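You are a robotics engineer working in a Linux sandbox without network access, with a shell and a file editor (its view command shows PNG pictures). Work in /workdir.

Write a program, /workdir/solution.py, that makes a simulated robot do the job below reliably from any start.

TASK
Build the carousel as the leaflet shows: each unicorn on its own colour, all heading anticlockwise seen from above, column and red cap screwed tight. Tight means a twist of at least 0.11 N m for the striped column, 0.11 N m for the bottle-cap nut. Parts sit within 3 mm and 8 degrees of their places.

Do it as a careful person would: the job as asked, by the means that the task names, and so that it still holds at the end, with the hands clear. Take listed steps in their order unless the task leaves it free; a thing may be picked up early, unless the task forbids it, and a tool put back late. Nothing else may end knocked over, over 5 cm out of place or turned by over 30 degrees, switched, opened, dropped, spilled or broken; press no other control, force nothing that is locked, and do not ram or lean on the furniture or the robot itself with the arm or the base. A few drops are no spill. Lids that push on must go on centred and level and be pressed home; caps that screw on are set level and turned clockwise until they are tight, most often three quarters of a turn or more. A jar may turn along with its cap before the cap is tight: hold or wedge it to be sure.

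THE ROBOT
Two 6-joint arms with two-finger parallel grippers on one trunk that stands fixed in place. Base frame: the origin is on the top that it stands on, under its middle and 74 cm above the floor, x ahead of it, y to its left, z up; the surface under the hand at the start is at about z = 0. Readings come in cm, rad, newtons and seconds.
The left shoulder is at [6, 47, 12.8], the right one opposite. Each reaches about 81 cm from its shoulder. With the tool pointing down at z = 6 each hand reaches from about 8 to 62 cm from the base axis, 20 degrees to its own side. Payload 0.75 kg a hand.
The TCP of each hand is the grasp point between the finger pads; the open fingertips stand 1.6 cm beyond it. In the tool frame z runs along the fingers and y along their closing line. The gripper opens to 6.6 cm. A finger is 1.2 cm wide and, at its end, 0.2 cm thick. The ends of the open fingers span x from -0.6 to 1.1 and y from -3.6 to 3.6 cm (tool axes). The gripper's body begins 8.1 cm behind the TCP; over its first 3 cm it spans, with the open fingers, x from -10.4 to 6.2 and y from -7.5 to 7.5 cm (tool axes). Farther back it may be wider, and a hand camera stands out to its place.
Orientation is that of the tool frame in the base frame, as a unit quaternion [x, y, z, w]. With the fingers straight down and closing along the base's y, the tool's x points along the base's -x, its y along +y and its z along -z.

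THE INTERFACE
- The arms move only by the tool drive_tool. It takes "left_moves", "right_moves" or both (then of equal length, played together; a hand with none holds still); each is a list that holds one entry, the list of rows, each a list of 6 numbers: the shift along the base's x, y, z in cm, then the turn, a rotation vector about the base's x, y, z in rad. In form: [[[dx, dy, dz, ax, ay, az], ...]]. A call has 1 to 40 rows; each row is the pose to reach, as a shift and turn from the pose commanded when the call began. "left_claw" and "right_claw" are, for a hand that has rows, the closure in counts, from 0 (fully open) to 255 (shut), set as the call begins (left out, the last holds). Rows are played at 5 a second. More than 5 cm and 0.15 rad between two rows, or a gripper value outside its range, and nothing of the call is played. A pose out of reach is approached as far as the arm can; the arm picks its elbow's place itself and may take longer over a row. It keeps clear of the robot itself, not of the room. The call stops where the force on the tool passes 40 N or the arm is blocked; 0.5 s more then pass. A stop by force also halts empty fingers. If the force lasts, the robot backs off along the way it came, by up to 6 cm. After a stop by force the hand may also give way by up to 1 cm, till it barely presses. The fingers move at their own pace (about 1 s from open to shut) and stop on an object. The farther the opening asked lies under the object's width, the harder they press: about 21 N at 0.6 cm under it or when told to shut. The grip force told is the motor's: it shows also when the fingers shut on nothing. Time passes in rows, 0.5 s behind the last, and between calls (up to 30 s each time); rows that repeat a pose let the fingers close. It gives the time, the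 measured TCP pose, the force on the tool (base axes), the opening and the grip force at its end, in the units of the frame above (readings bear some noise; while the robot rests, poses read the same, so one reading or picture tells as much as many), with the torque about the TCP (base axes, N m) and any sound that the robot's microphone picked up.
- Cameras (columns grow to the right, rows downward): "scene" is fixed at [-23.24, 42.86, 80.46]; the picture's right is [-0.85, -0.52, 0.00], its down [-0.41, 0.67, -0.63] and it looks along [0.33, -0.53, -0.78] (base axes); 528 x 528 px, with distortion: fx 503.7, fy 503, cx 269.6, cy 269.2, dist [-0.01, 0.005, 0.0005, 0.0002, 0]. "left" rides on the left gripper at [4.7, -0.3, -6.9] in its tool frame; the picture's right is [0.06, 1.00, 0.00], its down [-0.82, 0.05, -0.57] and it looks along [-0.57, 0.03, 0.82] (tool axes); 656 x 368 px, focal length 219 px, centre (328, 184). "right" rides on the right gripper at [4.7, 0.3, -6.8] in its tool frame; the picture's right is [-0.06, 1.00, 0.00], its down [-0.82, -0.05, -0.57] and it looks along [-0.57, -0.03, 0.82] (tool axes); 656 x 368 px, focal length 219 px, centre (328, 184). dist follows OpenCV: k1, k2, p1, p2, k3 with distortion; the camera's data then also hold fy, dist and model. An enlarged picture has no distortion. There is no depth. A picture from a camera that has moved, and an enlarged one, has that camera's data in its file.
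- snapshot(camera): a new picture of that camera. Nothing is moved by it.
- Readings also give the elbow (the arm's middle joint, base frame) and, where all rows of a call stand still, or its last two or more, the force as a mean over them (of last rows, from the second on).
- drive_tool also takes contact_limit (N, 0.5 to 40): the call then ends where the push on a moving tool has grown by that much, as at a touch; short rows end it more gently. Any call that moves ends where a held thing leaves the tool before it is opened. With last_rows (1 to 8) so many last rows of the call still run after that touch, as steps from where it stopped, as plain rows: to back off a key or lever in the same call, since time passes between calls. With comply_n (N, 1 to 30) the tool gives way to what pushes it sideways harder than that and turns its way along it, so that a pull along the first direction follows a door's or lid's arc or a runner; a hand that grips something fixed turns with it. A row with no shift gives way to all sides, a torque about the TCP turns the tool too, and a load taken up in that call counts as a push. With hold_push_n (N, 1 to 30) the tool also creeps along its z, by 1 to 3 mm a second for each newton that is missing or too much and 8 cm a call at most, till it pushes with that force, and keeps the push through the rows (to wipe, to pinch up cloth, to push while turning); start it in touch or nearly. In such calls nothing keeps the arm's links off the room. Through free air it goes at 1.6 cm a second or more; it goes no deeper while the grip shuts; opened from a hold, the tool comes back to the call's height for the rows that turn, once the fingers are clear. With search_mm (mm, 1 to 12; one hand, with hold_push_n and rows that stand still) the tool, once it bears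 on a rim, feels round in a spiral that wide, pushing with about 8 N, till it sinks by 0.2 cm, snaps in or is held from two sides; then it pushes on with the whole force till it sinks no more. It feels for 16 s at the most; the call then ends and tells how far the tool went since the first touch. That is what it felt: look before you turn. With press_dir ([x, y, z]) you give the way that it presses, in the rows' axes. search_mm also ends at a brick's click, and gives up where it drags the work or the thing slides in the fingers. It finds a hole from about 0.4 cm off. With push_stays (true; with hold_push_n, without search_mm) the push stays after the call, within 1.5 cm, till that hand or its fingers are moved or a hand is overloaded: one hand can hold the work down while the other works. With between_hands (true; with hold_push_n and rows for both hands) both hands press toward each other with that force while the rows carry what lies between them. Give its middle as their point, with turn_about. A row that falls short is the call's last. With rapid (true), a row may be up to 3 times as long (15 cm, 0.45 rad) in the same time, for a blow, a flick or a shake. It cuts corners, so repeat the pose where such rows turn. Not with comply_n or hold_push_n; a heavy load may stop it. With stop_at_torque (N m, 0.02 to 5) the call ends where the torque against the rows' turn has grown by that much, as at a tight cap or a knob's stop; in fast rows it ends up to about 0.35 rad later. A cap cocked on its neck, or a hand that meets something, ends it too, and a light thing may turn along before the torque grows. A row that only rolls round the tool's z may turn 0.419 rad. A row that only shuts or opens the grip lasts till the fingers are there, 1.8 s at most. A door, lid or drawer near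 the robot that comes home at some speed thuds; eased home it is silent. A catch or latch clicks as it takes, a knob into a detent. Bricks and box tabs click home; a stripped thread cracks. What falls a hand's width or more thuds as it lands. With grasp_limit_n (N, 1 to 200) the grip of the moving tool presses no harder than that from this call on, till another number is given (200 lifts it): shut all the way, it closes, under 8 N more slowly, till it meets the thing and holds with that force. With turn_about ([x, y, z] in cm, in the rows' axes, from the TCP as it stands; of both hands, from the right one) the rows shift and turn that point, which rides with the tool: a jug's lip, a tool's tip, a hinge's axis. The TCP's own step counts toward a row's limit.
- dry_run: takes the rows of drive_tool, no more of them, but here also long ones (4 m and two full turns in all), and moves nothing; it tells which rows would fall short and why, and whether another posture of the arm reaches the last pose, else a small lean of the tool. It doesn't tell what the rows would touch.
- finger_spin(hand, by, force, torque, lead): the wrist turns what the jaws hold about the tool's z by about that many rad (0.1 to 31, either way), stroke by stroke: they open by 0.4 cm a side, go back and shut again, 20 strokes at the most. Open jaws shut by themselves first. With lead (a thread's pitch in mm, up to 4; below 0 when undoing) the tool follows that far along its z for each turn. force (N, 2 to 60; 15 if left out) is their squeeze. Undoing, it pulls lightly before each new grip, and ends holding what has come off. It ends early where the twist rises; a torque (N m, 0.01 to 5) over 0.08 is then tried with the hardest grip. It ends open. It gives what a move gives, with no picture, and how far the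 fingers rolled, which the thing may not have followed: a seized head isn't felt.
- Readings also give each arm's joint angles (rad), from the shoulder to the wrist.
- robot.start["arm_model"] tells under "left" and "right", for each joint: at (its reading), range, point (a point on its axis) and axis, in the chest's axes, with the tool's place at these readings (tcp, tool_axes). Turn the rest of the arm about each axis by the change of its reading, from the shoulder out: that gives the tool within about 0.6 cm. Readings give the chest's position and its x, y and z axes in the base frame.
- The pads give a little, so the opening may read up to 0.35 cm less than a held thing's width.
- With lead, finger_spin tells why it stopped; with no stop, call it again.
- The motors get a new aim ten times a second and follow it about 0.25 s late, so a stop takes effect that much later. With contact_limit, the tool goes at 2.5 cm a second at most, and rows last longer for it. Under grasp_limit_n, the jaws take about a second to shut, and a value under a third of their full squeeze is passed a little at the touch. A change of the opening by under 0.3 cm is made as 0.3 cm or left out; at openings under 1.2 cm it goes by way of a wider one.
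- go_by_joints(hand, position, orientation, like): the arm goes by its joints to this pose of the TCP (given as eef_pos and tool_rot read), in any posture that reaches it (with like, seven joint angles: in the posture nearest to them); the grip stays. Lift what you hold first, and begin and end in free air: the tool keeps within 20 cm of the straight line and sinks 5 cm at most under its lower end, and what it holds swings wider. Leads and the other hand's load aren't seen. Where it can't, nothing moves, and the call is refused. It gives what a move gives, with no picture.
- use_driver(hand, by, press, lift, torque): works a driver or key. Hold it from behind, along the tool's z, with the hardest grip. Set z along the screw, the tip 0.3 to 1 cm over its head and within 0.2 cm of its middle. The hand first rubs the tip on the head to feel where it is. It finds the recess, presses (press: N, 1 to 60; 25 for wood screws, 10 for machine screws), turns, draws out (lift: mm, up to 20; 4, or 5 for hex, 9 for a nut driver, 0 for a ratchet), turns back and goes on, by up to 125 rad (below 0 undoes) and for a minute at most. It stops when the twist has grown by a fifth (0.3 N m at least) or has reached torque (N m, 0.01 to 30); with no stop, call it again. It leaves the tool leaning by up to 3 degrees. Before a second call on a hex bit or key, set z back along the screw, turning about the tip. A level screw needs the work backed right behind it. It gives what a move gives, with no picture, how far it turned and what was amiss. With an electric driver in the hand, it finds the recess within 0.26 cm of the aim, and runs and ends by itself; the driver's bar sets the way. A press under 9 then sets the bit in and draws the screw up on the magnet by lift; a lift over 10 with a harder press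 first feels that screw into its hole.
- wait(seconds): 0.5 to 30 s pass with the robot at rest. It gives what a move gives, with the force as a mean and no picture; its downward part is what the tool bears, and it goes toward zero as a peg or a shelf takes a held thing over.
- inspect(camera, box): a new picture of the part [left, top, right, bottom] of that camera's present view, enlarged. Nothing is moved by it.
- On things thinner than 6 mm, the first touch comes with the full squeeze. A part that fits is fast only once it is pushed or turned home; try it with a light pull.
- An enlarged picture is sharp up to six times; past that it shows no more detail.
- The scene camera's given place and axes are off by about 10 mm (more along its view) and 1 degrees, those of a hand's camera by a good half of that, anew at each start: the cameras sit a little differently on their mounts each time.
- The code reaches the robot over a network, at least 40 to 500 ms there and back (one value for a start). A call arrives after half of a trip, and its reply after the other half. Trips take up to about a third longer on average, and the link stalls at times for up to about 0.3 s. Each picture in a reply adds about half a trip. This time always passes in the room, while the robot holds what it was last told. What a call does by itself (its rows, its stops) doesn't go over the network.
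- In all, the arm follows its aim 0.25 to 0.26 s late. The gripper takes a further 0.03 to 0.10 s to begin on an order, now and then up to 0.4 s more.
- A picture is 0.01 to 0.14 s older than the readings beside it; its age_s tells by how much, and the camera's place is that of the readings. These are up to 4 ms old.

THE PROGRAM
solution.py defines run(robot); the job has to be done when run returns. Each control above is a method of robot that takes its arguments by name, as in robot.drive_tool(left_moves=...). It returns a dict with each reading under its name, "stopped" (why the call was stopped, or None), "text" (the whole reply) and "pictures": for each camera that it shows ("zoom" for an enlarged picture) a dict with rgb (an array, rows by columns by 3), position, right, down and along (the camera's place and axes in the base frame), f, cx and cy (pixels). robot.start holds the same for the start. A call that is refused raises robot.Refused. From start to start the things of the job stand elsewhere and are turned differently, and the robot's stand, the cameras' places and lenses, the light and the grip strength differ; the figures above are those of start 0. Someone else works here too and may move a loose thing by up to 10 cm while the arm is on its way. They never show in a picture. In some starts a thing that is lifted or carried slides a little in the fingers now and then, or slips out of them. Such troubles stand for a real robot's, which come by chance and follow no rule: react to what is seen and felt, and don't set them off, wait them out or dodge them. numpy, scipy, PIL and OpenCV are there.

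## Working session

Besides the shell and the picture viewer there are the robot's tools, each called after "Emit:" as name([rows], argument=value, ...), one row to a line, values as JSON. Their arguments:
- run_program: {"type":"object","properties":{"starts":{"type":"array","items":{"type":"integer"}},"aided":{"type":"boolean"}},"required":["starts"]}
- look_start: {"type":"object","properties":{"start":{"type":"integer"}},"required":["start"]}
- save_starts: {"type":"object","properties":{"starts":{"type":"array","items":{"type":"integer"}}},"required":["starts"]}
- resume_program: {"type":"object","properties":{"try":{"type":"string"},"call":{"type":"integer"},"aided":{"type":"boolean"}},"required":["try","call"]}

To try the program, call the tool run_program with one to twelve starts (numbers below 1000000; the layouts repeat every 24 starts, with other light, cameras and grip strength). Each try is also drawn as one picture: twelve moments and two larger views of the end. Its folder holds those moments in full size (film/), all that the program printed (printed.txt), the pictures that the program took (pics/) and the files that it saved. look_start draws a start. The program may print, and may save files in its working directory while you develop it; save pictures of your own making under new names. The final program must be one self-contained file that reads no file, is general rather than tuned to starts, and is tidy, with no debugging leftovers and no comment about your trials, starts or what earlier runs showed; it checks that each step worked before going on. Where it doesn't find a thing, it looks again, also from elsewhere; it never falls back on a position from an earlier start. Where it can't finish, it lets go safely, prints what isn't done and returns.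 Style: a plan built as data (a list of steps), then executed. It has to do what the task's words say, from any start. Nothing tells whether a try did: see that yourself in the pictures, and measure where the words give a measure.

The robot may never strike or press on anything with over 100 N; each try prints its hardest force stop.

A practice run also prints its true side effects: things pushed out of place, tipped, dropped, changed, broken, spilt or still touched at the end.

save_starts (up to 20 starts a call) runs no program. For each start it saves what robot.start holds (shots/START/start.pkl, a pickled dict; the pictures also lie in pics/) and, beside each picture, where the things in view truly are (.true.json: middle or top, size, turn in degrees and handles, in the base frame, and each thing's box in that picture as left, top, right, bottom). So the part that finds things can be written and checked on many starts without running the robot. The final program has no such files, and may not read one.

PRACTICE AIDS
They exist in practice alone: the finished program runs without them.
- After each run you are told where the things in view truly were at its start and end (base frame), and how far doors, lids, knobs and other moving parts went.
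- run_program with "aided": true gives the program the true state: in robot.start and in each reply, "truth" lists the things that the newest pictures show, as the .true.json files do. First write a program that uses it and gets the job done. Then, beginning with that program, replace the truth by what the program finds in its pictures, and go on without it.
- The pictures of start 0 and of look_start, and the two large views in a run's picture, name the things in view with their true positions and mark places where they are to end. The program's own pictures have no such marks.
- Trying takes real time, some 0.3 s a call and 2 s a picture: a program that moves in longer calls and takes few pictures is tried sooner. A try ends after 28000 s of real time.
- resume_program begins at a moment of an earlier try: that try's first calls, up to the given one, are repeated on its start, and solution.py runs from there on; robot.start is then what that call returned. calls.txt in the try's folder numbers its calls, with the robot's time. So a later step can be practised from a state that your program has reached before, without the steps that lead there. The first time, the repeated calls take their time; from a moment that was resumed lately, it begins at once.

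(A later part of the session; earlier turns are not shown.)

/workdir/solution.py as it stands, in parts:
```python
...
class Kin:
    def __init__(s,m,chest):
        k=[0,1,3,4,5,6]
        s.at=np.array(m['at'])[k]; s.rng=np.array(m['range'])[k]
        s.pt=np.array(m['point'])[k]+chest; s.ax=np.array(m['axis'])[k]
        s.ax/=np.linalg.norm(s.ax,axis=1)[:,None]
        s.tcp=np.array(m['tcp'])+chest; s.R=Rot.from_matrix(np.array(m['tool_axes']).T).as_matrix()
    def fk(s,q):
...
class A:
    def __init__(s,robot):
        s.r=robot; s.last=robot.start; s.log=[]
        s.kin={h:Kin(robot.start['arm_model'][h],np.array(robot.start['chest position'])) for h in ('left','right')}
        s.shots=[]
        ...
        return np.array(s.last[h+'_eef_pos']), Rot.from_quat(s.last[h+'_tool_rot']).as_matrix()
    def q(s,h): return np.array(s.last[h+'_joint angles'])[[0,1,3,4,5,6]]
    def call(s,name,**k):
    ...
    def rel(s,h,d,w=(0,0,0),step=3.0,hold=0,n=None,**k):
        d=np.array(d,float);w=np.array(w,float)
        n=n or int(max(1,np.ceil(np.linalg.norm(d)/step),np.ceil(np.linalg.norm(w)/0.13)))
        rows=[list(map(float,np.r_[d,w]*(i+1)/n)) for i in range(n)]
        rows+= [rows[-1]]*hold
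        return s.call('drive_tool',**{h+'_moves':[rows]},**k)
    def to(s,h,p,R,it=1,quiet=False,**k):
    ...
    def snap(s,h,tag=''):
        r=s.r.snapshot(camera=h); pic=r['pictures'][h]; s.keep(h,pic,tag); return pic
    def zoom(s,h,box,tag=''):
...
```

View /workdir/w/a.png

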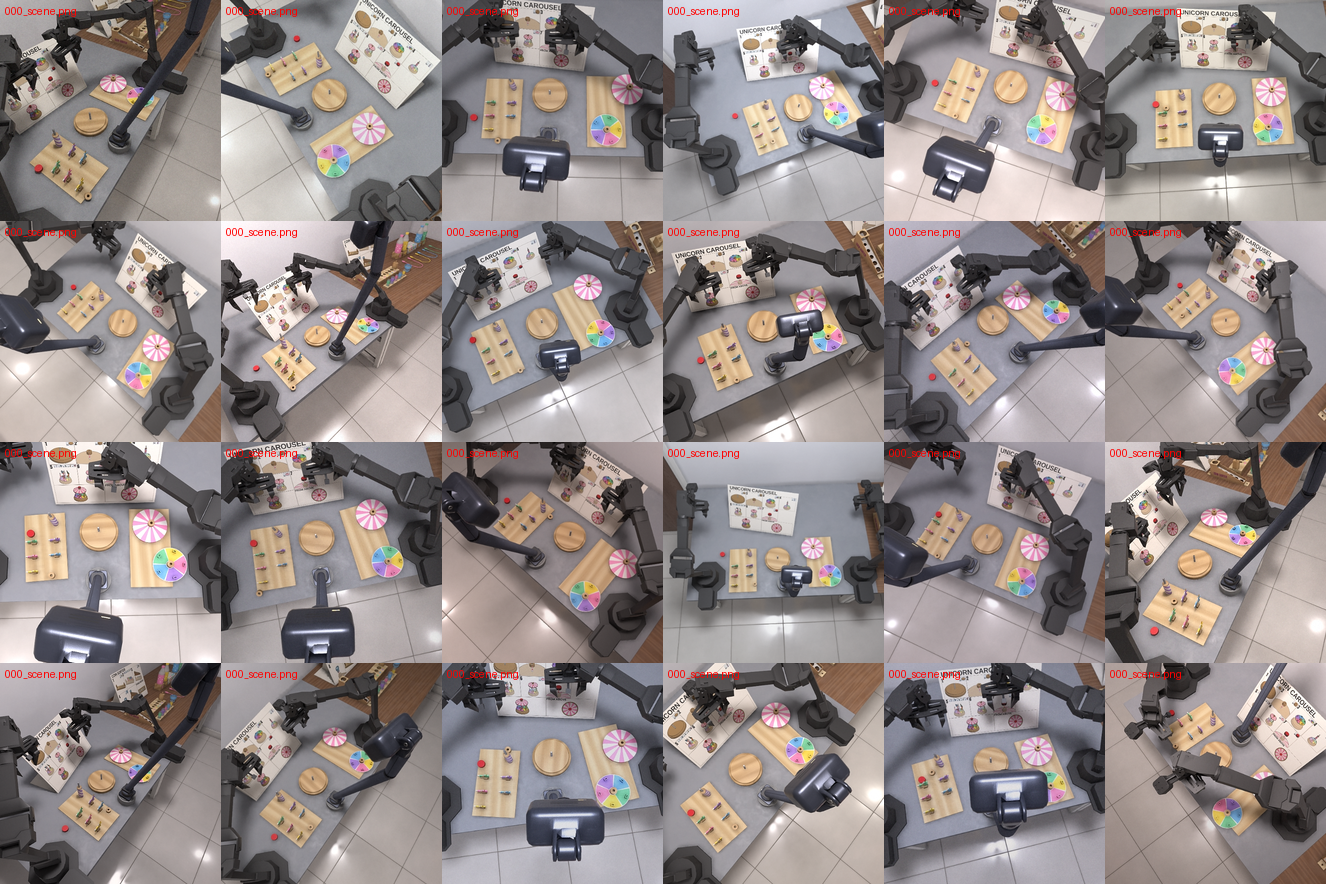

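```bash
mkdir -p /workdir/s /workdir/old; cd /workdir; cp -r w old/; cd s
cat > a_geo.py <<'E'
"""Builds the unicorn carousel: spacer, deck, column, five unicorns, canopy and cap. Lengths are in cm."""
import copy
from functools import lru_cache

import cv2
import numpy as np
from scipy.optimize import least_squares
from scipy.spatial import cKDTree
from scipy.spatial.transform import Rotation


class Trouble(Exception):
    """A step did not go as it should."""


# ---------------------------------------------------------------- geometry

UP = np.array([0., 0., 1.])


def norm(v):
    return np.linalg.norm(v, axis=-1)


def unit(v):
    v = np.asarray(v, float)
    return v / np.maximum(norm(v), 1e-9)[..., None]


def ramp(x, a, b):
    return np.clip((x - a) / (b - a), 0, 1)


def wrap(angle):
    return (angle + np.pi) % (2 * np.pi) - np.pi


def pose(place=(0, 0, 0), turn=(0, 0, 0)):
    """A 4 x 4 pose from a place and a rotation vector or matrix."""
    T, turn = np.eye(4), np.array(turn, float)
    T[:3, :3] = turn if turn.ndim == 2 else cv2.Rodrigues(turn)[0]
    T[:3, 3] = place
    return T


def inv(T):
    return pose(-T[:3, 3] @ T[:3, :3], T[:3, :3].T)


def moved(T, X):
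    return np.asarray(X, float) @ T[:3, :3].T + T[:3, 3]


def rotvec(T):
    return Rotation.from_matrix(T[:3, :3]).as_rotvec()


def gap_to(A, B):
    """The shift and the turn that lead from pose A to pose B."""
    return np.r_[B[:3, 3] - A[:3, 3], rotvec(B @ inv(A))]


def shifted(T, by):
    return pose(by) @ T


def raised(T, height):
    return shifted(T, height * UP)


def between(A, B, share):
    gap = gap_to(A, B) * share
    return pose(A[:3, 3] + gap[:3], pose(turn=gap[3:])[:3, :3] @ A[:3, :3])


def yawed(degrees, place=(0, 0, 0)):
    return pose(place, np.radians(degrees) * UP)


def yaw_of(T):
    return np.degrees(np.arctan2(T[1, 0] - T[0, 1], T[0, 0] + T[1, 1]))


def tilt_of(T):
    return np.degrees(np.arccos(np.clip(T[2, 2], -1, 1)))


def hand_pose(place, yaw, pitch=0):
    """Fingers down, the camera looking toward yaw, and the fingertips swung that way by pitch (degrees)."""
    return yawed(yaw, place) @ pose(turn=(0, np.radians(180 - pitch), 0))


def ring(n, start=0, end=2 * np.pi):
    a = start + (end - start) * (np.arange(n) + .5) / n
    return np.c_[np.cos(a), np.sin(a), 0 * a]


def bearing(degrees):
    return yawed(degrees)[:3, 0]
E
cat > b_vis.py <<'E'


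# ---------------------------------------------------------------- pictures

# Middle and half width of the hue (degrees), least and most saturation.
PAINTS = {'wood': (32, 13, .2, .72), 'yellow': (52, 9, .5, 1), 'gold': (40, 9, .72, 1), 'green': (143, 22, .22, 1),
          'blue': (203, 14, .3, 1), 'purple': (270, 22, .24, 1), 'pink': (330, 16, .2, .68), 'red': (357, 11, .62, 1)}


def likeness(rgb, paints):
    """How well colours fit any of the named paints, from 0 to 1. A leading '!' asks for none of them."""
    if paints == 'any':
        return np.ones(rgb.shape[:-1], np.float32)
    hsv = cv2.cvtColor(np.ascontiguousarray(rgb, np.float32).reshape(-1, 1, 3), cv2.COLOR_RGB2HSV)
    h, s, v = np.moveaxis(hsv.reshape(rgb.shape), -1, 0)
    best = np.zeros_like(h)
    for name in paints.lstrip('!').split():
        if name == 'grey':
            match = ramp(s, .32, .18)
        elif name == 'white':
            match = ramp(s, .32, .18) * ramp(v, 50, 80)
        elif name == 'black':
            match = ramp(v, 135, 95) * ramp(s * v, 45, 25)
        else:
            hue, half, least, most = PAINTS[name]
            match = (ramp(np.abs((h - hue + 180) % 360 - 180), half + 6, half) * ramp(v, 12, 28)
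                     * ramp(s, least - .07, least + .03) * ramp(s, most + .1, most))
        best = np.maximum(best, match)
    return 1 - best if paints[0] == '!' else best


class View:
    """A picture, its camera's pose, and a mask of what is covered in it."""

    def __init__(self, picture):
        self.image = picture['rgb'].astype(np.float32)
        self.focal, self.centre = picture['f'], np.array([picture['cx'], picture['cy']]) - .5
        axes = Rotation.from_matrix(np.c_[picture['right'], picture['down'], picture['along']])
        self.T = pose(picture['position'], axes.as_matrix())
        self.covered = np.zeros(self.image.shape[:2], np.uint8)
        self.maps = {}

    def moved(self, T):
        other = copy.copy(self)
        other.T, other.covered = T @ self.T, self.covered.copy()
        return other

    def eye(self, T):
        """The camera's place in the frame T."""
        return moved(inv(T), self.T[:3, 3])

    def project(self, X):
        d = moved(inv(self.T), X)
        return self.centre + self.focal * d[..., :2] / np.maximum(d[..., 2:], .02)

    def cover(self, points):
        """Masks the convex body that these points span."""
        points = points[moved(inv(self.T), points)[:, 2] > .3]
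        if len(points) > 2:
            hull = cv2.convexHull(np.round(self.project(points)).clip(-30000, 30000).astype(np.int32))
            cv2.fillConvexPoly(self.covered, hull, 1)
            cv2.polylines(self.covered, [hull], True, 1, 5)

    def pixels(self, uv):
        height, width = self.covered.shape
        return (uv[..., 1] + .5).clip(0, height - 1).astype(int), (uv[..., 0] + .5).clip(0, width - 1).astype(int)

    def sees(self, uv, margin=2):
        inside = (uv > margin) & (uv < np.array(self.covered.shape[::-1]) - 1 - margin)
        return inside[..., 0] & inside[..., 1] & (self.covered[self.pixels(uv)] == 0)

    def sample(self, uv):
        return cv2.remap(self.image, uv.astype(np.float32), None, cv2.INTER_CUBIC,
                         borderMode=cv2.BORDER_REPLICATE).clip(0, 255)

    def paint(self, paints):
        """The likeness of each pixel to these paints."""
        if paints not in self.maps:
            if paints == 'hole':
                value = cv2.GaussianBlur(self.image.max(2), (0, 0), .6)
                size = int(self.focal / 10) | 1
                around = cv2.morphologyEx(value, cv2.MORPH_CLOSE, np.ones((size, size), np.uint8))
                self.maps[paints] = ramp(value / (around + 1), .8, .5)
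            else:
                self.maps[paints] = likeness(self.image, paints)
        return self.maps[paints]


class Edge:
    """Points of an outline, their tangents, the way out of it, and the paints on its two sides."""

    def __init__(self, X, along, out, inside='any', outside='any', shown=True, weight=1., darker=0):
        self.X, self.along, self.out = X, np.broadcast_to(along, X.shape), np.broadcast_to(out, X.shape)
        self.inside, self.outside, self.weight, self.darker = inside, outside, weight, darker
        self.shown = np.ones(len(X), bool) & shown

    def facing(self, eye, sign=1, least=0.):
        self.shown &= sign * (unit(eye - self.X) * self.out).sum(1) > least
        return self


def circle(radius, z, n, *paints, arc=(0, 2 * np.pi), **more):
    u = ring(n, *arc)
    return Edge(u * radius + z * UP, np.cross(UP, u), u, *paints, **more)


def line(a, b, n, out, *paints, **more):
    a, b = np.asarray(a, float), np.asarray(b, float)
    return Edge(a + np.outer((np.arange(n) + .5) / n, b - a), unit(b - a), np.asarray(out, float), *paints, **more)


def flanks(radius, low, high, eye, n, *paints, **more):
    """The two sides of an upright cylinder, as the eye sees them."""
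    distance = max(norm(eye[:2]), 1e-6)
    spread = np.arccos(min(radius / distance, 1))
    ways = [bearing(np.degrees(np.arctan2(eye[1], eye[0]) + sign * spread)) for sign in (-1, 1)]
    return [line(u * radius + low * UP, u * radius + high * UP, n, u, *paints, shown=distance > 1.3 * radius, **more)
            for u in ways]


def rounded_rim(radius, z, rounding, eye, n, *paints, **more):
    """The upper rim of a cylinder with a rounded edge, where it is a silhouette."""
    u = ring(n)
    core = u * (radius - rounding) + (z - rounding) * UP
    outward, upward = ((eye - core) * u).sum(1), eye[2] - core[:, 2]
    slope = np.arctan2(upward, outward) - np.arccos(np.minimum(rounding / np.hypot(outward, upward), 1))
    normal = u * np.cos(slope)[:, None] + np.outer(np.sin(slope), UP)
    return Edge(core + rounding * normal, np.cross(UP, u), normal, *paints,
                shown=(slope > 0) & (slope < np.pi / 2), **more)


def find_edges(view, edges, T, reach):
    """Seeks the picture's edge across each outline point, up to reach pixels away.

    Gives the points, their finds, normals and weights, and the weight of all that was sought."""
    step = max(.5, reach / 16)
    across = np.arange(-reach - 4, reach + 4.01, step)
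    side, half = max(1, round(2 / step)), max(1, round(1 / step))
    found, sought = [(np.zeros((0, 3)), np.zeros((0, 2)), np.zeros((0, 2)), np.zeros(0))], 0.
    for edge in edges:
        uv = view.project(moved(T, edge.X))
        use = edge.shown & view.sees(uv, 3)
        if not use.any():
            continue
        X, uv = edge.X[use], uv[use]
        tangent = view.project(moved(T, X + .01 * edge.along[use])) - uv
        spacing = 100 * norm(tangent) * np.median(norm(np.diff(edge.X, axis=0)))
        tangent = unit(tangent)
        normal = tangent[:, ::-1] * [1, -1]
        normal[((view.project(moved(T, X + .01 * edge.out[use])) - uv) * normal).sum(1) < 0] *= -1
        spots = uv[:, None] + across[:, None] * normal[:, None]
        profile = sum(view.sample(spots + k * tangent[:, None]) for k in (-1, 0, 1)) / 3
        change = np.zeros_like(profile)
        change[:, half:-half] = profile[:, 2 * half:] - profile[:, :-2 * half]
        light = change.mean(2)
        strength = np.sqrt(light ** 2 + 2 * ((change - light[..., None]) ** 2).sum(2))
        score = np.sqrt(ramp(strength / (profile.mean(2) + 30), .03, .25))
        score *= np.roll(likeness(profile, edge.inside), side, 1) * np.roll(likeness(profile, edge.outside), -side, 1)
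        score *= (strength >= np.roll(strength, 1, 1)) & (strength >= np.roll(strength, -1, 1))
        score *= (edge.darker * light >= 0) & (np.abs(across) <= reach) & view.sees(spots)
        row, best = np.arange(len(X)), np.argmax(score * np.exp(-.7 * (across / reach) ** 2), 1).clip(1, len(across) - 2)
        before, peak, after = (strength[row, best + k] for k in (-1, 0, 1))
        offset = across[best] + step * np.clip(.5 * (before - after) / np.minimum(before - 2 * peak + after, -1e-3), -.5, .5)
        weight, good = edge.weight * np.minimum(spacing / 3, 1), score[row, best] > .2
        sought += weight.sum()
        found.append((X[good], (uv + offset[:, None] * normal)[good], normal[good], (weight * score[row, best])[good]))
    return [np.concatenate(column) for column in zip(*found)], sought


class Fit:
    """The pose near a guess that puts an outline on the pictures' edges.

    slack is the spread of the guess along and about its own axes (cm, rad). share tells how much of the visible
    outline lies on edges, and support how much outline that is."""

    def __init__(self, views, outline, guess, slack, reaches=(10, 5, 3, 2)):
        prior = np.diag(1 / np.r_[np.broadcast_to(slack[0], 3), np.broadcast_to(slack[1], 3)] ** 2)
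        T = guess
        for reach in reaches:
            finds = [find_edges(view, outline(view.eye(T)), T, reach) for view in views]
            for turn in range(4):
                off, scale = inv(guess) @ T, max(.4, reach / (2 + turn))
                H, b, self.support = prior.copy(), -prior @ np.r_[off[:3, 3], rotvec(off)], 0.
                for view, ((X, uv, normal, weight), _) in zip(views, finds):
                    seen = inv(view.T) @ T
                    d = moved(seen, X)
                    miss = ((uv - view.project(moved(T, X))) * normal).sum(1)
                    G = np.c_[normal, -(normal * d[:, :2]).sum(1) / d[:, 2]] * (view.focal / d[:, 2:]) @ seen[:3, :3]
                    J = np.c_[G, np.cross(X, G)]
                    w = weight / (1 + (miss / scale) ** 2) ** 2 / (2 * scale) ** 2
                    H += J.T @ (J * w[:, None])
                    b += J.T @ (w * miss)
                    self.support += weight[np.abs(miss) < 1].sum()
                step = np.linalg.solve(H, b)
                T = T @ pose(step[:3], step[3:])
        self.T, self.spread = T, np.sqrt(np.diag(np.linalg.inv(H)))
        self.share = self.support / max(sum(sought for _, sought in finds), 1)
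E
cat > d_arm.py <<'E'


# ---------------------------------------------------------------- the arms

JOINTS = [0, 1, 3, 4, 5, 6]
OPEN = 6.6
TIP = 1.3  # the fingertips, beyond the grasp point


def finger_outline(opening):
    """The edges of both fingers that the hand's camera sees, in the tool frame."""
    edges = []
    for sign in (-1, 1):
        near, far, root, back, heel = (np.array([x, sign * (y + opening / 2), z]) for x, y, z in (
            (.99, -.005, 1.31), (.031, -.018, 1.294), (-1.549, .426, -3), (.989, .193, 1.31), (1.557, 1.432, -1.5)))
        edges += [line(.9 * near + .1 * far, .1 * near + .9 * far, 14, (0, -sign, 0), 'black', darker=1),
                  line(.97 * far + .03 * root, root, 40, (0, -sign, 0), 'black', darker=1),
                  line(.97 * back + .03 * heel, heel, 40, (1, 0, 0), 'black', darker=1)]
    return edges


def frustum(front, back, n):
    """Points that fill the body between two rectangles, each given as x, x, y, y, z."""
    layers = np.linspace(front, back, n[2])
    return np.array([(x, y, z) for x0, x1, y0, y1, z in layers
                     for x in np.linspace(x0, x1, n[0]) for y in np.linspace(y0, y1, n[1])])


@lru_cache(maxsize=64)
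def hand_pieces(opening):
    """The hand as convex pieces, each filled with points: two fingers, the rail, two cameras and the wrist."""
    half = opening / 2
    finger = np.r_[frustum((0, 1, half, half + .2, TIP), (-2.7, 2.8, half, half + 3.2, -6), (3, 2, 8)),
                   frustum((-2.7, 2.8, half, half + 3.2, -7), (-2.7, 2.8, half, half + 3.2, -8), (3, 2, 2))]
    return [finger, finger * [1, -1, 1],
            frustum((-2.7, 2.7, -7.5, 7.5, -8.1), (-3.5, 3.5, -7.5, 7.5, -12), (4, 11, 3)),
            frustum((3.2, 6.2, -1.8, 1.8, -7), (3.2, 6.2, -1.8, 1.8, -11), (3, 3, 3)),
            frustum((-10.4, -3.5, -2.5, 2.5, -9.5), (-10.4, -3.5, -2.5, 2.5, -15), (5, 3, 4)),
            frustum((-3.5, 3.5, -3.5, 3.5, -13), (-3.5, 3.5, -3.5, 3.5, -23), (3, 3, 5))]


def hand_points(opening):
    return np.concatenate(hand_pieces(round(opening, 1)))


class Arm:
    """One arm with its camera. Its poses are the true ones, as far as the flaws of its joints are known."""

    def __init__(self, robot, readings, side):
        self.robot, self.readings, self.side = robot, readings, side
        model = robot.start['arm_model'][side]
        chest = pose(readings['chest position'], np.transpose(readings['chest axes']))
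        self.zero, self.limits = np.array(model['at'])[JOINTS], np.array(model['range'])[JOINTS]
        self.limits[3:5] = [-1.9, 1.9], [.3, self.limits[4, 1]]
        self.pivots = moved(chest, model['point'])[JOINTS]
        self.axes = unit(np.array(model['axis'])[JOINTS] @ chest[:3, :3].T)
        self.home = chest @ pose(model['tcp'], Rotation.from_matrix(np.transpose(model['tool_axes'])).as_matrix())
        self.shoulder = self.pivots[1]
        self.flaws = np.zeros(12)  # each joint's offset, then its sag under load
        self.lens = None  # a snapshot, with its camera's pose in the tool frame

    def reading(self, name):
        return np.array(self.readings[f'{self.side}_{name}'])

    def call(self, control, **arguments):
        reply = getattr(self.robot, control)(**arguments)
        self.readings.update({key: value for key, value in reply.items() if key != 'pictures'})
        return reply

    def chain(self, q):
        """The tool's pose and Jacobian of a flawless arm."""
        T, pivots, axes = np.eye(4), np.zeros((6, 3)), np.zeros((6, 3))
        for i in range(6):
            pivots[i], axes[i] = moved(T, self.pivots[i]), T[:3, :3] @ self.axes[i]
            R = cv2.Rodrigues(axes[i] * (q[i] - self.zero[i]))[0]
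            T = pose(pivots[i] - R @ pivots[i], R) @ T
        T = T @ self.home
        return T, np.r_[np.cross(axes, T[:3, 3] - pivots).T, axes.T]

    def bend(self, q):
        """By how much the joints stand off their readings."""
        T, J = self.chain(q)
        load = J.T @ np.r_[-UP, np.cross(T[:3, :3] @ [-1, 0, -12], -UP)] / 40
        return self.flaws[:6] + self.flaws[6:] * load

    def tool_at(self, q):
        return self.chain(q + self.bend(q))[0]

    @property
    def q(self):
        q = self.reading('joint angles')[JOINTS]
        T, J = self.chain(q)
        return q + np.linalg.lstsq(J[:3], self.reading('eef_pos') - T[:3, 3], rcond=.05)[0]

    @property
    def tool(self):
        return self.tool_at(self.q)

    @property
    def opening(self):
        return float(self.reading('opening'))

    def solve(self, T, near=None):
        """The joint readings that put the tool at T, or None if it is out of reach."""
        wrist = moved(T, [0, 0, -norm(self.home[:3, 3] - self.pivots[4])]) - self.shoulder
        if norm(wrist) > norm(self.pivots[2] - self.shoulder) + norm(self.pivots[4] - self.pivots[2]) - .4:
            return None
        if near is None:
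            was = self.pivots[4] - self.shoulder
            swing = wrap(np.arctan2(wrist[1], wrist[0]) - np.arctan2(was[1], was[0])) * self.axes[0, 2]
            q = np.array([self.zero[0] + swing, norm(wrist) / 30 - 1.5, 3.6 - norm(wrist) / 22, 0, 1.5, 0])
            q[5] = rotvec(inv(self.chain(q)[0]) @ T)[2] * np.sign(self.axes[5] @ self.home[:3, 2])
        else:
            q = near + self.bend(near)
        weights = np.repeat([1, 20], 3)
        for _ in range(40):
            there, J = self.chain(q)
            miss, J = gap_to(there, T) * weights, J * weights[:, None]
            if norm(miss) < .003:
                q = q - self.bend(q - self.bend(q))
                q = wrap(q) if near is None else q
                return q if (q > self.limits[:, 0] + .03).all() and (q < self.limits[:, 1] - .03).all() else None
            step = np.linalg.solve(J.T @ J + .3 * np.eye(6), J.T @ miss)
            q += step * min(1, .4 / np.abs(step).max())
        return None

    def straight(self, q, T, pace=1.):
        """Joint readings along the straight way from q to T, or None."""
        start, path = self.tool_at(q), []
        gap = gap_to(start, T)
        n = int(max(norm(gap[:3]) / pace, norm(gap[3:]) / .12)) + 1
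        for i in range(n):
            q = self.solve(between(start, T, (i + 1) / n), q)
            if q is None:
                return None
            path.append(q)
        return path

    def swing(self, a, b):
        """Joint readings along the way by the joints from a to b."""
        poses = [self.chain(q)[0] for q in np.linspace(a, b, 9)]
        gaps = np.array([gap_to(A, B) for A, B in zip(poses, poses[1:])])
        n = int(8 * max(norm(gaps[:, :3]).max() / 3.5, norm(gaps[:, 3:]).max() / .14)) + 1
        return list(np.linspace(a, b, n + 1)[1:])

    def play(self, path, opening=None, **options):
        """Moves along a list of joint readings. Gives the reply of the last call."""
        start = self.chain(self.q)[0]
        if opening is not None:
            options[f'{self.side}_claw'] = int(round(255 * (1 - min(opening, OPEN) / OPEN)))
        for first in range(0, len(path), 20):
            poses = [self.chain(q)[0] for q in path[first:first + 20]]
            rows = [gap_to(start, T).tolist() for T in poses]
            reply, start = self.call('drive_tool', **{f'{self.side}_moves': [rows]}, **options), poses[-1]
            if reply['stopped']:
                break
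        return reply

    def slide(self, T, pace=1., **options):
        path = self.straight(self.q, T, pace)
        if path is None:
            raise Trouble(f'the {self.side} hand cannot reach that far')
        return self.play(path, **options)

    def set_opening(self, opening, **options):
        self.play([self.q] * (6 if abs(opening - self.opening) > 2.5 else 4), opening, **options)

    def settle(self, T, onward=-UP):
        """Comes to T with the play of each joint taken up for the move that is to follow."""
        q = self.solve(T, self.q)
        if q is None:
            raise Trouble(f'the {self.side} hand cannot reach that far')
        rates = np.linalg.solve(self.chain(q)[1], np.r_[onward, 0, 0, 0])
        back = q - np.where(rates > -.001, 1, -1) * np.array([.008, .026, .016, .012, .018, .012])
        return self.play(self.swing(self.q, back) + [back, .6 * back + .4 * q, .25 * back + .75 * q, q, q])

    def picture(self, box=None):
        """A picture whose camera pose is given in the tool frame, as mounted by design."""
        if box is None:
            view = View(self.call('snapshot', camera=self.side)['pictures'][self.side])
        else:
            view = View(self.call('inspect', camera=self.side, box=[int(round(b)) for b in box])['pictures']['zoom'])
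        return view.moved(inv(self.chain(self.q)[0]))

    def find_mount(self):
        """Works out from the fingers' outlines how the camera really sits on the hand."""
        self.set_opening(OPEN)
        self.lens = self.picture()
        middle = self.lens.project([0, 0, 0])
        shots = [(self.lens, self.opening)]
        for opening in (4.5, 2.5):
            self.set_opening(opening)
            shots.append((self.picture(np.r_[middle - [131, 74], middle + [131, 74]]), self.opening))
        fits = [Fit([self.lens], lambda eye: finger_outline(shots[0][1]), pose((x, y, 0)), (.5, .01), (16, 10, 6, 3, 2))
                for x in (-.7, 0, .7) for y in (-.7, 0, .7)]
        best = max(fits, key=lambda fit: fit.support)
        x = np.r_[best.T[:3, 3], rotvec(best.T)]
        for reach in (4, 2):
            finds = [find_edges(view, finger_outline(opening), pose(x[:3], x[3:]), reach)[0] for view, opening in shots]

            def misses(x):
                return np.concatenate([x / np.repeat([.45, .01], 3)] + [
                    ((uv - view.project(moved(pose(x[:3], x[3:]), X))) * normal).sum(1) / .4
                    for (view, _), (X, uv, normal, _) in zip(shots, finds)])
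            x = least_squares(misses, x, loss='soft_l1').x
        self.lens = self.lens.moved(inv(pose(x[:3], x[3:])))
        return best.share

    def look(self, at=None):
        """A view in the base frame with the fingers masked, enlarged to the points given."""
        tool, box = self.tool, None
        if at is not None:
            size = np.array(self.lens.covered.shape[::-1])
            uv = self.lens.project(moved(inv(tool), at)).clip(0, size)
            span = np.maximum(uv.max(0) - uv.min(0), size / 5)
            span = size * (span / size).max()
            corner = ((uv.max(0) + uv.min(0) - span) / 2).clip(0, size - span)
            box = np.r_[corner, corner + span] if span[0] < .9 * size[0] else None
        view = self.picture(box)
        view.T = self.lens.T
        for sign in (-1, 1):
            corners = np.array([(.99, 0, 1.31), (.03, 0, 1.29), (-2.7, .75, -6.1), (-2.7, 20, -6.1), (1.8, 40, -2.6),
                                (1.8, 1.9, -2.6), (.99, .19, 1.31)])
            uv = np.round(view.project((corners + [0, self.opening / 2, 0]) * [1, sign, 1])).astype(np.int32)
            cv2.fillPoly(view.covered, [uv], 1)
            cv2.polylines(view.covered, [uv], True, 1, 5)
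        view.arm, view.q = self, self.q
        return view.moved(tool)
E
cat > dev.py <<'E'


# ================================================================ development only
import pickle, time, traceback
SHOTS = []
_look = Arm.look
def _look2(self, at=None, tag=None):
    v = _look(self, at)
    SHOTS.append(dict(rgb=v.image.astype(np.uint8), f=v.focal, c=v.centre, T=v.T, lens=self.lens.T, q=v.q, side=self.side, opening=self.opening,
                      covered=np.packbits(v.covered), tag=tag or TAG[0], truth=self.readings.get('truth'), time=self.readings['time']))
    v.n = len(SHOTS) - 1
    return v
Arm.look = _look2
TAG = ['']
def save(robot, **more):
    pickle.dump(dict(shots=SHOTS, start={k: v for k, v in robot.start.items() if k != 'pictures'}, **more), open('shots.pkl', 'wb'))
def r2(x, n=2):
    return np.round(np.asarray(x, float), n).tolist()
def show(T):
    return f'{r2(T[:3,3])} yaw {yaw_of(T):.1f} tilt {r2(np.degrees(T[:2,2]),1)}'
def showgap(g):
    return f'{r2(g[:3])} {r2(np.degrees(g[3:]),1)}'
E
cat > exp1.py <<'E'
def run(robot):
    rd = dict(robot.start)
    L, R = Arm(robot, rd, 'left'), Arm(robot, rd, 'right')
    T = {x['name']: x for x in robot.start['truth']}
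    P = lambda n: np.array([x for k, x in T.items() if n in k][0]['centre'])
    def go(a, T, it=1):
        q = a.solve(T)
        if q is None:
            print('unreachable', show(T)); return False
        for i in range(it):
            r = a.play(a.swing(a.q, q))
        print(a.side, 'err', showgap(gap_to(T, a.tool)), r['stopped'], r['time'])
        if norm(gap_to(T, a.tool)[:3]) > 2: print(r['text'][:400])
        return True
    def cam(a, point, yaw, elev, dist):
        """camera at distance from the point, looking toward yaw, from elev degrees above"""
        H = hand_pose((0, 0, 0), yaw, 90 - elev - 20)
        eye = np.array(point) - dist * (bearing(yaw) * np.cos(np.radians(elev)) - UP * np.sin(np.radians(elev)))
        return shifted(H, eye - moved(H, a.lens.T[:3, 3]))
    box = lambda p, r: np.array(p) + r * np.r_[np.eye(3), -np.eye(3)]
    try:
        for a, s in ((L, 1), (R, -1)):
            a.slide(shifted(a.tool, [-4, 0, 4]), 3)
            go(a, hand_pose((14, s * 18, 26), -s * 90 * 1, -10))
            print('mount', a.find_mount(), r2(a.lens.T[:3, 3]))
            a.set_opening(0)
            a.look(None, 'survey')
            a.look(box([12, s * 24, 2], 15), 'survey')
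        r = robot.inspect(camera='left', box=[200, 50, 400, 250]); print(r['pictures']['zoom']['rgb'].shape, r['pictures']['zoom']['f'])
        r = robot.dry_run(left_moves=[[[0, 0, -10, 0, 0, 0], [-10, 22, -20, 0, 0, 0], [60, 0, 0, 0, 0, 0]]]); print({k: v for k, v in r.items() if k != 'truth'})
        # right: deck
        d = P('deck')
        for yaw, elev, dist in ((90, 80, 16), (150, 55, 16)):
            go(R, cam(R, d, yaw, elev, dist)); R.look(box(d, 8), 'deck'); R.look(box(d + [0, 0, .5] - 5.4 * bearing(yaw), 1.5), 'deck'); R.look(box(d + [0, 0, 1], 2), 'deck')
        go(R, hand_pose((22, -30, 24), 90))
        for name, views in (('spacer', ((-90, 75, 16), (-130, 50, 16))), ('nut', ((-60, 75, 15), (-30, 45, 16))), ('column', ((-60, 65, 24), (-50, 35, 22)))):
            p = P(name)
            for yaw, elev, dist in views:
                go(L, hand_pose(L.tool[:3, 3] * [1, 1, 0] + [0, 0, 22], -60))
                if go(L, cam(L, p, yaw, elev, dist)): L.look(box(p, 8.5 if name == 'column' else 3.5), name)
        go(L, hand_pose(L.tool[:3, 3] * [1, 1, 0] + [0, 0, 24], -60))
        p = P('yellow')
        for yaw, elev, dist in ((0, 25, 17), (-10, 50, 16), (-60, 60, 16), (-92, 50, 16)):
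            if go(L, cam(L, p, yaw, elev, dist)): L.look(box(p, 5.5), 'unicorn')
        go(L, hand_pose((14, 20, 24), -90))
        # repeatability of settling
        b = P('base')
        rng = np.random.default_rng(0)
        for H in (hand_pose(b + [0, 0, 9], -60), hand_pose(b + [-5, 0, 9], -90, 30)):
            go(L, H)
            for k in range(5):
                G = shifted(H, rng.normal(size=3) * .15)
                r = L.settle(G); print('settle', showgap(gap_to(G, L.tool)), r['time'])
            for k in range(2):
                for z in (.7, 1.4, 2.1):
                    L.slide(raised(G, -z), .35); print('  down', showgap(gap_to(raised(G, -z), L.tool)))
                L.slide(G); L.settle(G); L.settle(G); print('settle', showgap(gap_to(G, L.tool)))
            L.slide(raised(G, 6), 3)
    except Exception:
        traceback.print_exc()
    save(robot)
E
cat a_geo.py b_vis.py d_arm.py dev.py exp1.py > ../solution.py; cd ..; python - <<'E'
import pickle,time
exec(open('solution.py').read())
class Rb: pass
rb=Rb(); rb.start=pickle.load(open('shots/1/start.pkl','rb'))
for side,s in (('left',1),('right',-1)):
    a=Arm(rb,dict(rb.start),side); t=time.time(); n=0;bad=0
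    print(show(a.tool), a.q)
    rng=np.random.default_rng(0)
    for i in range(300):
        q=np.array([rng.uniform(.3,2),rng.uniform(-1,.8),rng.uniform(.5,2.7),rng.uniform(-1,1),rng.uniform(.6,2.1),rng.uniform(-3,3)])
        T=a.chain(q)[0]
        if T[2,2]>-.5: continue
        n+=1; q2=a.solve(T)
        if q2 is None or np.abs(q2-q).max()>.01: bad+=1; print(q.round(2),q2)
    print(n,bad,time.time()-t)
E
```

```text
[29.28, 35.85, 30.11] yaw -110.3 tilt [-0.2, 0.3] [ 0.4483957  -0.30320869  1.6434047  -0.00245596  1.80708888  0.44500002]
[ 1.22 -0.87  1.26  0.13  2.06  1.7 ] None
[ 1.64 -0.87  1.2  -0.24  1.95  0.88] None
[ 0.49 -0.94  1.66 -0.5   1.56 -1.23] None
175 3 0.35352134704589844
[39.57, -47.01, 20.46] yaw -24.2 tilt [-0.6, 0.1] [-1.49731471e-03 -6.73167787e-02  1.72858193e+00  2.30016421e-03
  1.49183742e+00 -3.00016650e-03]
[ 1.22 -0.87  1.26  0.13  2.06  1.7 ] None
[ 1.64 -0.87  1.2  -0.24  1.95  0.88] None
[ 0.49 -0.94  1.66 -0.5   1.56 -1.23] None
175 3 0.3501570224761963
```

Emit:
run_program(starts=[1,13], aided=true)

```text
start 1: the program ran to its end; ended at 121 s after 99 calls; force stops 0; side effects: none; picture: runs/008_start1/film.png
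truly, at the start (base frame, cm): carousel base middle [16.7, 3.3, 3.8], turned -73.0 degrees; wooden spacer middle [-2.0, 27.8, 1.3], turned -107.0 degrees; carousel deck middle [2.0, -22.7, 1.6], turned -170.0 degrees; pink carousel unicorn middle [7.2, 28.4, 4.2], turned -92.0 degrees; yellow carousel unicorn middle [1.2, 28.6, 4.2], turned -92.0 degrees; green carousel unicorn middle [13.2, 28.3, 4.2], turned -92.0 degrees; blue carousel unicorn middle [6.9, 19.4, 4.2], turned -92.0 degrees; purple carousel unicorn middle [12.9, 19.3, 4.2], turned -92.0 degrees; striped canopy middle [22.5, -19.4, 3.0], turned 90.0 degrees; striped column middle [21.0, 19.0, 6.8], turned 88.0 degrees; bottle-cap nut middle [19.6, 38.1, 0.7], turned 113.0 degrees; coin chute middle [33.0, -64.5, 4.6], turned 180.0 degrees; rider board middle [11.6, 23.8, 1.1], turned -92.0 degrees; carousel leaflet middle [44.9, 3.5, 13.3], turned -81.0 degrees; canopy board middle [13.7, -19.4, 0.3], turned -90.0 degrees; sorter base middle [31.5, -86.0, 5.1], turned -90.0 degrees
truly, at the end (base frame, cm): carousel base middle [16.7, 3.3, 3.8], turned -73.0 degrees; wooden spacer middle [-2.0, 27.8, 1.3], turned -107.0 degrees; carousel deck middle [2.0, -22.7, 1.6], turned -170.0 degrees; pink carousel unicorn middle [7.2, 28.4, 4.2], turned -92.0 degrees; yellow carousel unicorn middle [1.2, 28.6, 4.2], turned -92.0 degrees; green carousel unicorn middle [13.2, 28.3, 4.2], turned -92.0 degrees; blue carousel unicorn middle [6.9, 19.4, 4.2], turned -92.0 degrees; purple carousel unicorn middle [12.9, 19.3, 4.2], turned -92.0 degrees; striped canopy middle [22.5, -19.4, 3.0], turned 90.0 degrees; striped column middle [21.0, 19.0, 6.8], turned 88.0 degrees; rider board middle [11.6, 23.8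, 1.1], turned -92.0 degrees; canopy board middle [13.7, -19.4, 0.3], turned -90.0 degrees; carousel leaflet middle [44.9, 3.5, 13.3], turned -81.0 degrees; coin chute middle [33.0, -64.5, 4.6], turned 180.0 degrees
0.41] [0.1, -0.8, -0.4] None 40.6
left err [-0.16, -0.38, 0.68] [-0.7, -0.3, 0.2] None 42.9
left err [0.03, -0.03, -1.04] [1.4, 1.4, -0.0] None 44.4
left err [-0.03, 0.22, 2.02] [2.3, -0.2, -1.6] None 46.2
time: 46.2
left_eef_pos: [14.58, 40.56, 10.45]
left_tool_rot: [0.27, 0.94, -0.039, 0.205]
left_wrist_force: [0.1, -4.4, 7.2]
left_wrist_torque: [0.31, 0.21, 0.12]
left_opening: 0.0
left_grasp_force: 25.7
left_joint angles: [1.121, -1.271, 0.0, 2.798, -0.26, 1.285, 0.592]
left_elbow: [-5.7, 71.2, 27.4]
left hand out of reach, approached as far as the arm can: row 6 (row 6: the arm would meet the ro
left err [0.01, 0.13, -0.64] [-0.4, -0.4, 0.4] None 47.9
left err [0.02, 0.36, 0.17] [0.9, 0.8, -0.2] None 49.6
left err [0.06, -0.45, 0.32] [-1.2, -0.8, 0.1] None 50.5
left err [0.02, -0.2, -0.18] [1.4, 0.3, 0.4] None 52.1
left err [-0.05, 0.3, -0.2] [-0.8, -0.2, 0.1] None 53.8
left err [0.11, -0.23, 0.49] [0.1, 0.4, -0.3] None 56.9
left err [-0.0, 0.13, -0.38] [0.3, -1.9, 0.1] None 58.4
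left err [0.02, -0.08, 0.04] [1.0, 0.7, 0.6] None 60.5
left err [-0.05, 0.09, 0.03] [0.6, 0.6, -0.0] None 62.1
left err [-0.12, 0.14, -0.28] [-0.6, 0.1, -0.6] None 64.4
left err [0.25, 0.59, -0.1] [1.0, 0.4, -0.3] None 66.4
settle [0.11, -0.61, 0.39] [-0.7, -0.4, 0.3] 68.1
settle [-0.1, -0.01, -0.4] [0.4, 0.2, 0.3] 69.9
settle [0.01, -0.04, -0.06] [0.2, -0.1, -0.3] 71.7
settle [-0.04, -0.06, -0.08] [-0.1, 0.1, 0.1] 73.5
settle [-0.02, 0.04, -0.2] [0.2, 0.0, -0.0] 75.4
  down [-0.06, -0.02, 0.28] [-0.1, -0.0, -0.1]
  down [-0.05, -0.12, 0.46] [-0.7, -0.2, -0.1]
  down [-0.06, 0.05, 0.1] [0.1, -0.0, 0.1]
settle [-0.09, -0.07, 0.37] [-0.5, -0.1, -0.3]
  down [-0.1, -0.04, 0.16] [-0.1, 0.1, -0.0]
  down [-0.08, 0.0, -0.0] [-0.1, 0.0, 0.0]
  down [0.06, -0.05, -0.06] [0.2, 0.1, 0.1]
settle [-0.06, 0.0, 0.61] [-0.7, -0.0, 0.0]
left err [0.2, -0.14, -0.14] [1.0, 0.7, -0.1] None 94.9
settle [-0.14, 0.05, 0.78] [-1.7, -0.5, -0.1] 96.7
settle [-0.01, -0.03, 0.58] [-0.7, -0.1, 0.1] 98.5
settle [-0.08, 0.14, -0.1] [0.6, 0.0, -0.1] 100.2
settle [0.08, -0.12, 0.0] [-0.3, 0.1, -0.1] 102.0
settle [0.09, -0.03, -0.06] [0.2, 0.0, 0.2] 103.8
  down [-0.03, -0.0, 0.28] [-0.1, -0.1, 0.1]
  down [-0.17, 0.02, -0.09] [-0.1, 0.2, -0.4]
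  down [0.03, 0.08, 0.01] [-0.2, -0.1, 0.0]
settle [-0.01, -0.01, 0.42] [-0.5, -0.2, 0.0]
  down [-0.04, -0.05, 0.23] [-0.2, -0.1, 0.1]
  down [-0.19, 0.1, -0.06] [0.0, 0.1, -0.4]
  down [-0.0, 0.02, -0.03] [0.4, 0.2, -0.1]
settle [0.07, 0.01, 0.53] [-0.7, -0.2, -0.2]

start 13: the program ran to its end; ended at 124 s after 99 calls; force stops 0; side effects: none; picture: runs/008_start13/film.png
truly, at the start (base frame, cm): carousel base middle [17.5, -1.0, 3.8], turned -107.0 degrees; wooden spacer middle [-1.3, 27.8, 1.1], turned 147.0 degrees; carousel deck middle [0.9, -29.6, 1.6], turned -78.0 degrees; pink carousel unicorn middle [8.7, 24.5, 4.2], turned -92.0 degrees; yellow carousel unicorn middle [2.7, 24.7, 4.2], turned -92.0 degrees; green carousel unicorn middle [14.7, 24.3, 4.2], turned -92.0 degrees; blue carousel unicorn middle [8.4, 15.5, 4.2], turned -92.0 degrees; purple carousel unicorn middle [14.4, 15.3, 4.2], turned -92.0 degrees; striped canopy middle [23.2, -27.5, 3.0], turned -171.0 degrees; striped column middle [22.5, 15.0, 6.8], turned 88.0 degrees; bottle-cap nut middle [20.8, 26.9, 1.3], turned -113.0 degrees; carousel leaflet middle [43.4, 4.0, 13.3], turned -91.0 degrees; rider board middle [13.1, 19.8, 1.1], turned -92.0 degrees; canopy board middle [12.5, -23.4, 0.3], turned -85.0 degrees
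truly, at the end (base frame, cm): carousel base middle [17.5, -1.0, 3.8], turned -107.0 degrees; wooden spacer middle [-1.3, 27.8, 1.1], turned 147.0 degrees; carousel deck middle [0.9, -29.6, 1.6], turned -78.0 degrees; pink carousel unicorn middle [8.7, 24.5, 4.2], turned -92.0 degrees; yellow carousel unicorn middle [2.7, 24.7, 4.2], turned -92.0 degrees; green carousel unicorn middle [14.7, 24.3, 4.2], turned -92.0 degrees; blue carousel unicorn middle [8.4, 15.5, 4.2], turned -92.0 degrees; purple carousel unicorn middle [14.4, 15.3, 4.2], turned -92.0 degrees; striped canopy middle [23.2, -27.5, 3.0], turned -171.0 degrees; striped column middle [22.5, 15.0, 6.8], turned 88.0 degrees; bottle-cap nut middle [20.8, 26.9, 1.3], turned -113.0 degrees; canopy board middle [12.5, -23.4, 0.3], turned -85.0 degrees; rider board middle [13.1, 19.8, 1.1], turned -92.0 degrees; carousel leaflet middle [43.4, 4.0, 13.3], turned -91.0 degrees
0.56] [0.1, -0.6, 0.3] None 25.0
right err [0.0, -0.24, 0.08] [-0.7, 1.1, 0.0] None 27.8
right err [-0.48, 0.12, -0.24] [0.4, -0.3, 0.8] None 30.5
left err [0.03, 0.11, -0.07] [0.4, -0.5, -0.3] None 31.9
left err [-0.05, 0.04, 0.45] [-0.4, -0.2, 0.4] None 33.9
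left err [0.01, 0.21, -0.64] [0.2, -0.6, -0.3] None 35.5
left err [-0.13, -0.03, 0.8] [0.6, 1.3, -0.6] None 38.1
left err [0.11, 0.19, -0.36] [0.0, -0.7, 0.0] None 41.2
left err [-0.23, -0.13, 0.74] [-0.4, -0.2, -0.1] None 43.6
left err [0.01, -0.16, -1.4] [1.5, 1.3, 0.2] None 45.1
left err [0.11, 0.21, 0.93] [0.3, -1.2, 0.4] None 47.1
left err [0.01, 0.1, -0.29] [-0.6, 0.2, 0.1] None 49.2
left err [-0.05, 0.25, -0.11] [0.2, 0.5, 0.2] None 50.5
left err [0.08, -0.18, 0.11] [-0.5, -0.4, -0.1] None 51.5
left err [0.01, -0.31, 0.07] [0.9, 0.3, 0.1] None 53.2
left err [-0.19, 0.11, -0.17] [-0.7, -0.2, 0.0] None 55.1
left err [0.12, -0.23, 0.66] [-0.0, 0.2, 0.2] None 58.3
left err [-0.05, 0.01, -0.55] [0.3, -1.5, -0.3] None 59.9
left err [0.03, 0.06, 0.19] [1.3, 0.5, 0.6] None 62.0
left err [0.02, 0.08, 0.08] [0.3, 0.7, -0.2] None 63.7
left err [-0.22, 0.25, -0.49] [-0.3, 0.5, -0.1] None 65.7
left err [0.16, 0.27, -0.07] [1.1, 0.1, -0.3] None 67.9
settle [0.3, -0.52, 0.21] [-0.7, -0.5, 0.1] 69.7
settle [-0.08, 0.02, -0.43] [0.3, 0.2, 0.1] 71.5
settle [0.03, -0.1, 0.09] [-0.0, -0.1, 0.0] 73.3
settle [0.05, 0.15, -0.04] [0.2, 0.2, -0.1] 75.1
settle [-0.02, -0.07, 0.06] [-0.1, -0.2, -0.2] 76.8
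  down [-0.13, -0.05, 0.21] [-0.2, -0.1, 0.0]
  down [-0.15, -0.02, 0.23] [-0.4, -0.1, 0.0]
  down [-0.07, -0.01, 0.12] [-0.2, 0.1, 0.1]
settle [-0.01, -0.02, 0.04] [-0.1, 0.1, -0.2]
  down [-0.11, -0.05, 0.31] [-0.3, 0.0, -0.3]
  down [-0.16, -0.08, 0.36] [-0.4, 0.1, -0.1]
  down [-0.14, 0.03, -0.14] [0.1, 0.2, 0.2]
settle [-0.1, 0.04, 0.02] [0.1, 0.2, 0.2]
left err [0.28, -0.04, 0.11] [0.5, 1.0, 0.1] None 96.6
settle [-0.07, -0.02, 1.13] [-1.7, -0.3, 0.2] 98.4
settle [0.01, 0.16, 0.38] [-0.8, -0.3, -0.2] 100.2
settle [-0.17, 0.05, -0.18] [0.5, 0.0, -0.1] 102.0
settle [0.05, -0.09, -0.15] [0.1, 0.0, -0.0] 103.8
settle [0.03, 0.05, -0.19] [0.3, -0.0, 0.0] 105.5
  down [-0.04, -0.15, 0.51] [-0.4, 0.2, 0.1]
  down [-0.01, 0.08, 0.07] [-0.1, -0.1, -0.1]
  down [0.02, 0.03, -0.07] [-0.1, -0.3, -0.1]
settle [-0.02, 0.04, 0.56] [-0.3, 0.0, -0.1]
  down [-0.03, -0.02, 0.12] [-0.2, 0.0, -0.1]
  down [-0.01, -0.11, 0.03] [-0.2, 0.1, 0.0]
  down [-0.07, 0.13, 0.02] [-0.1, -0.1, -0.3]
settle [0.06, 0.03, 0.54] [-0.5, -0.1, -0.0]
```

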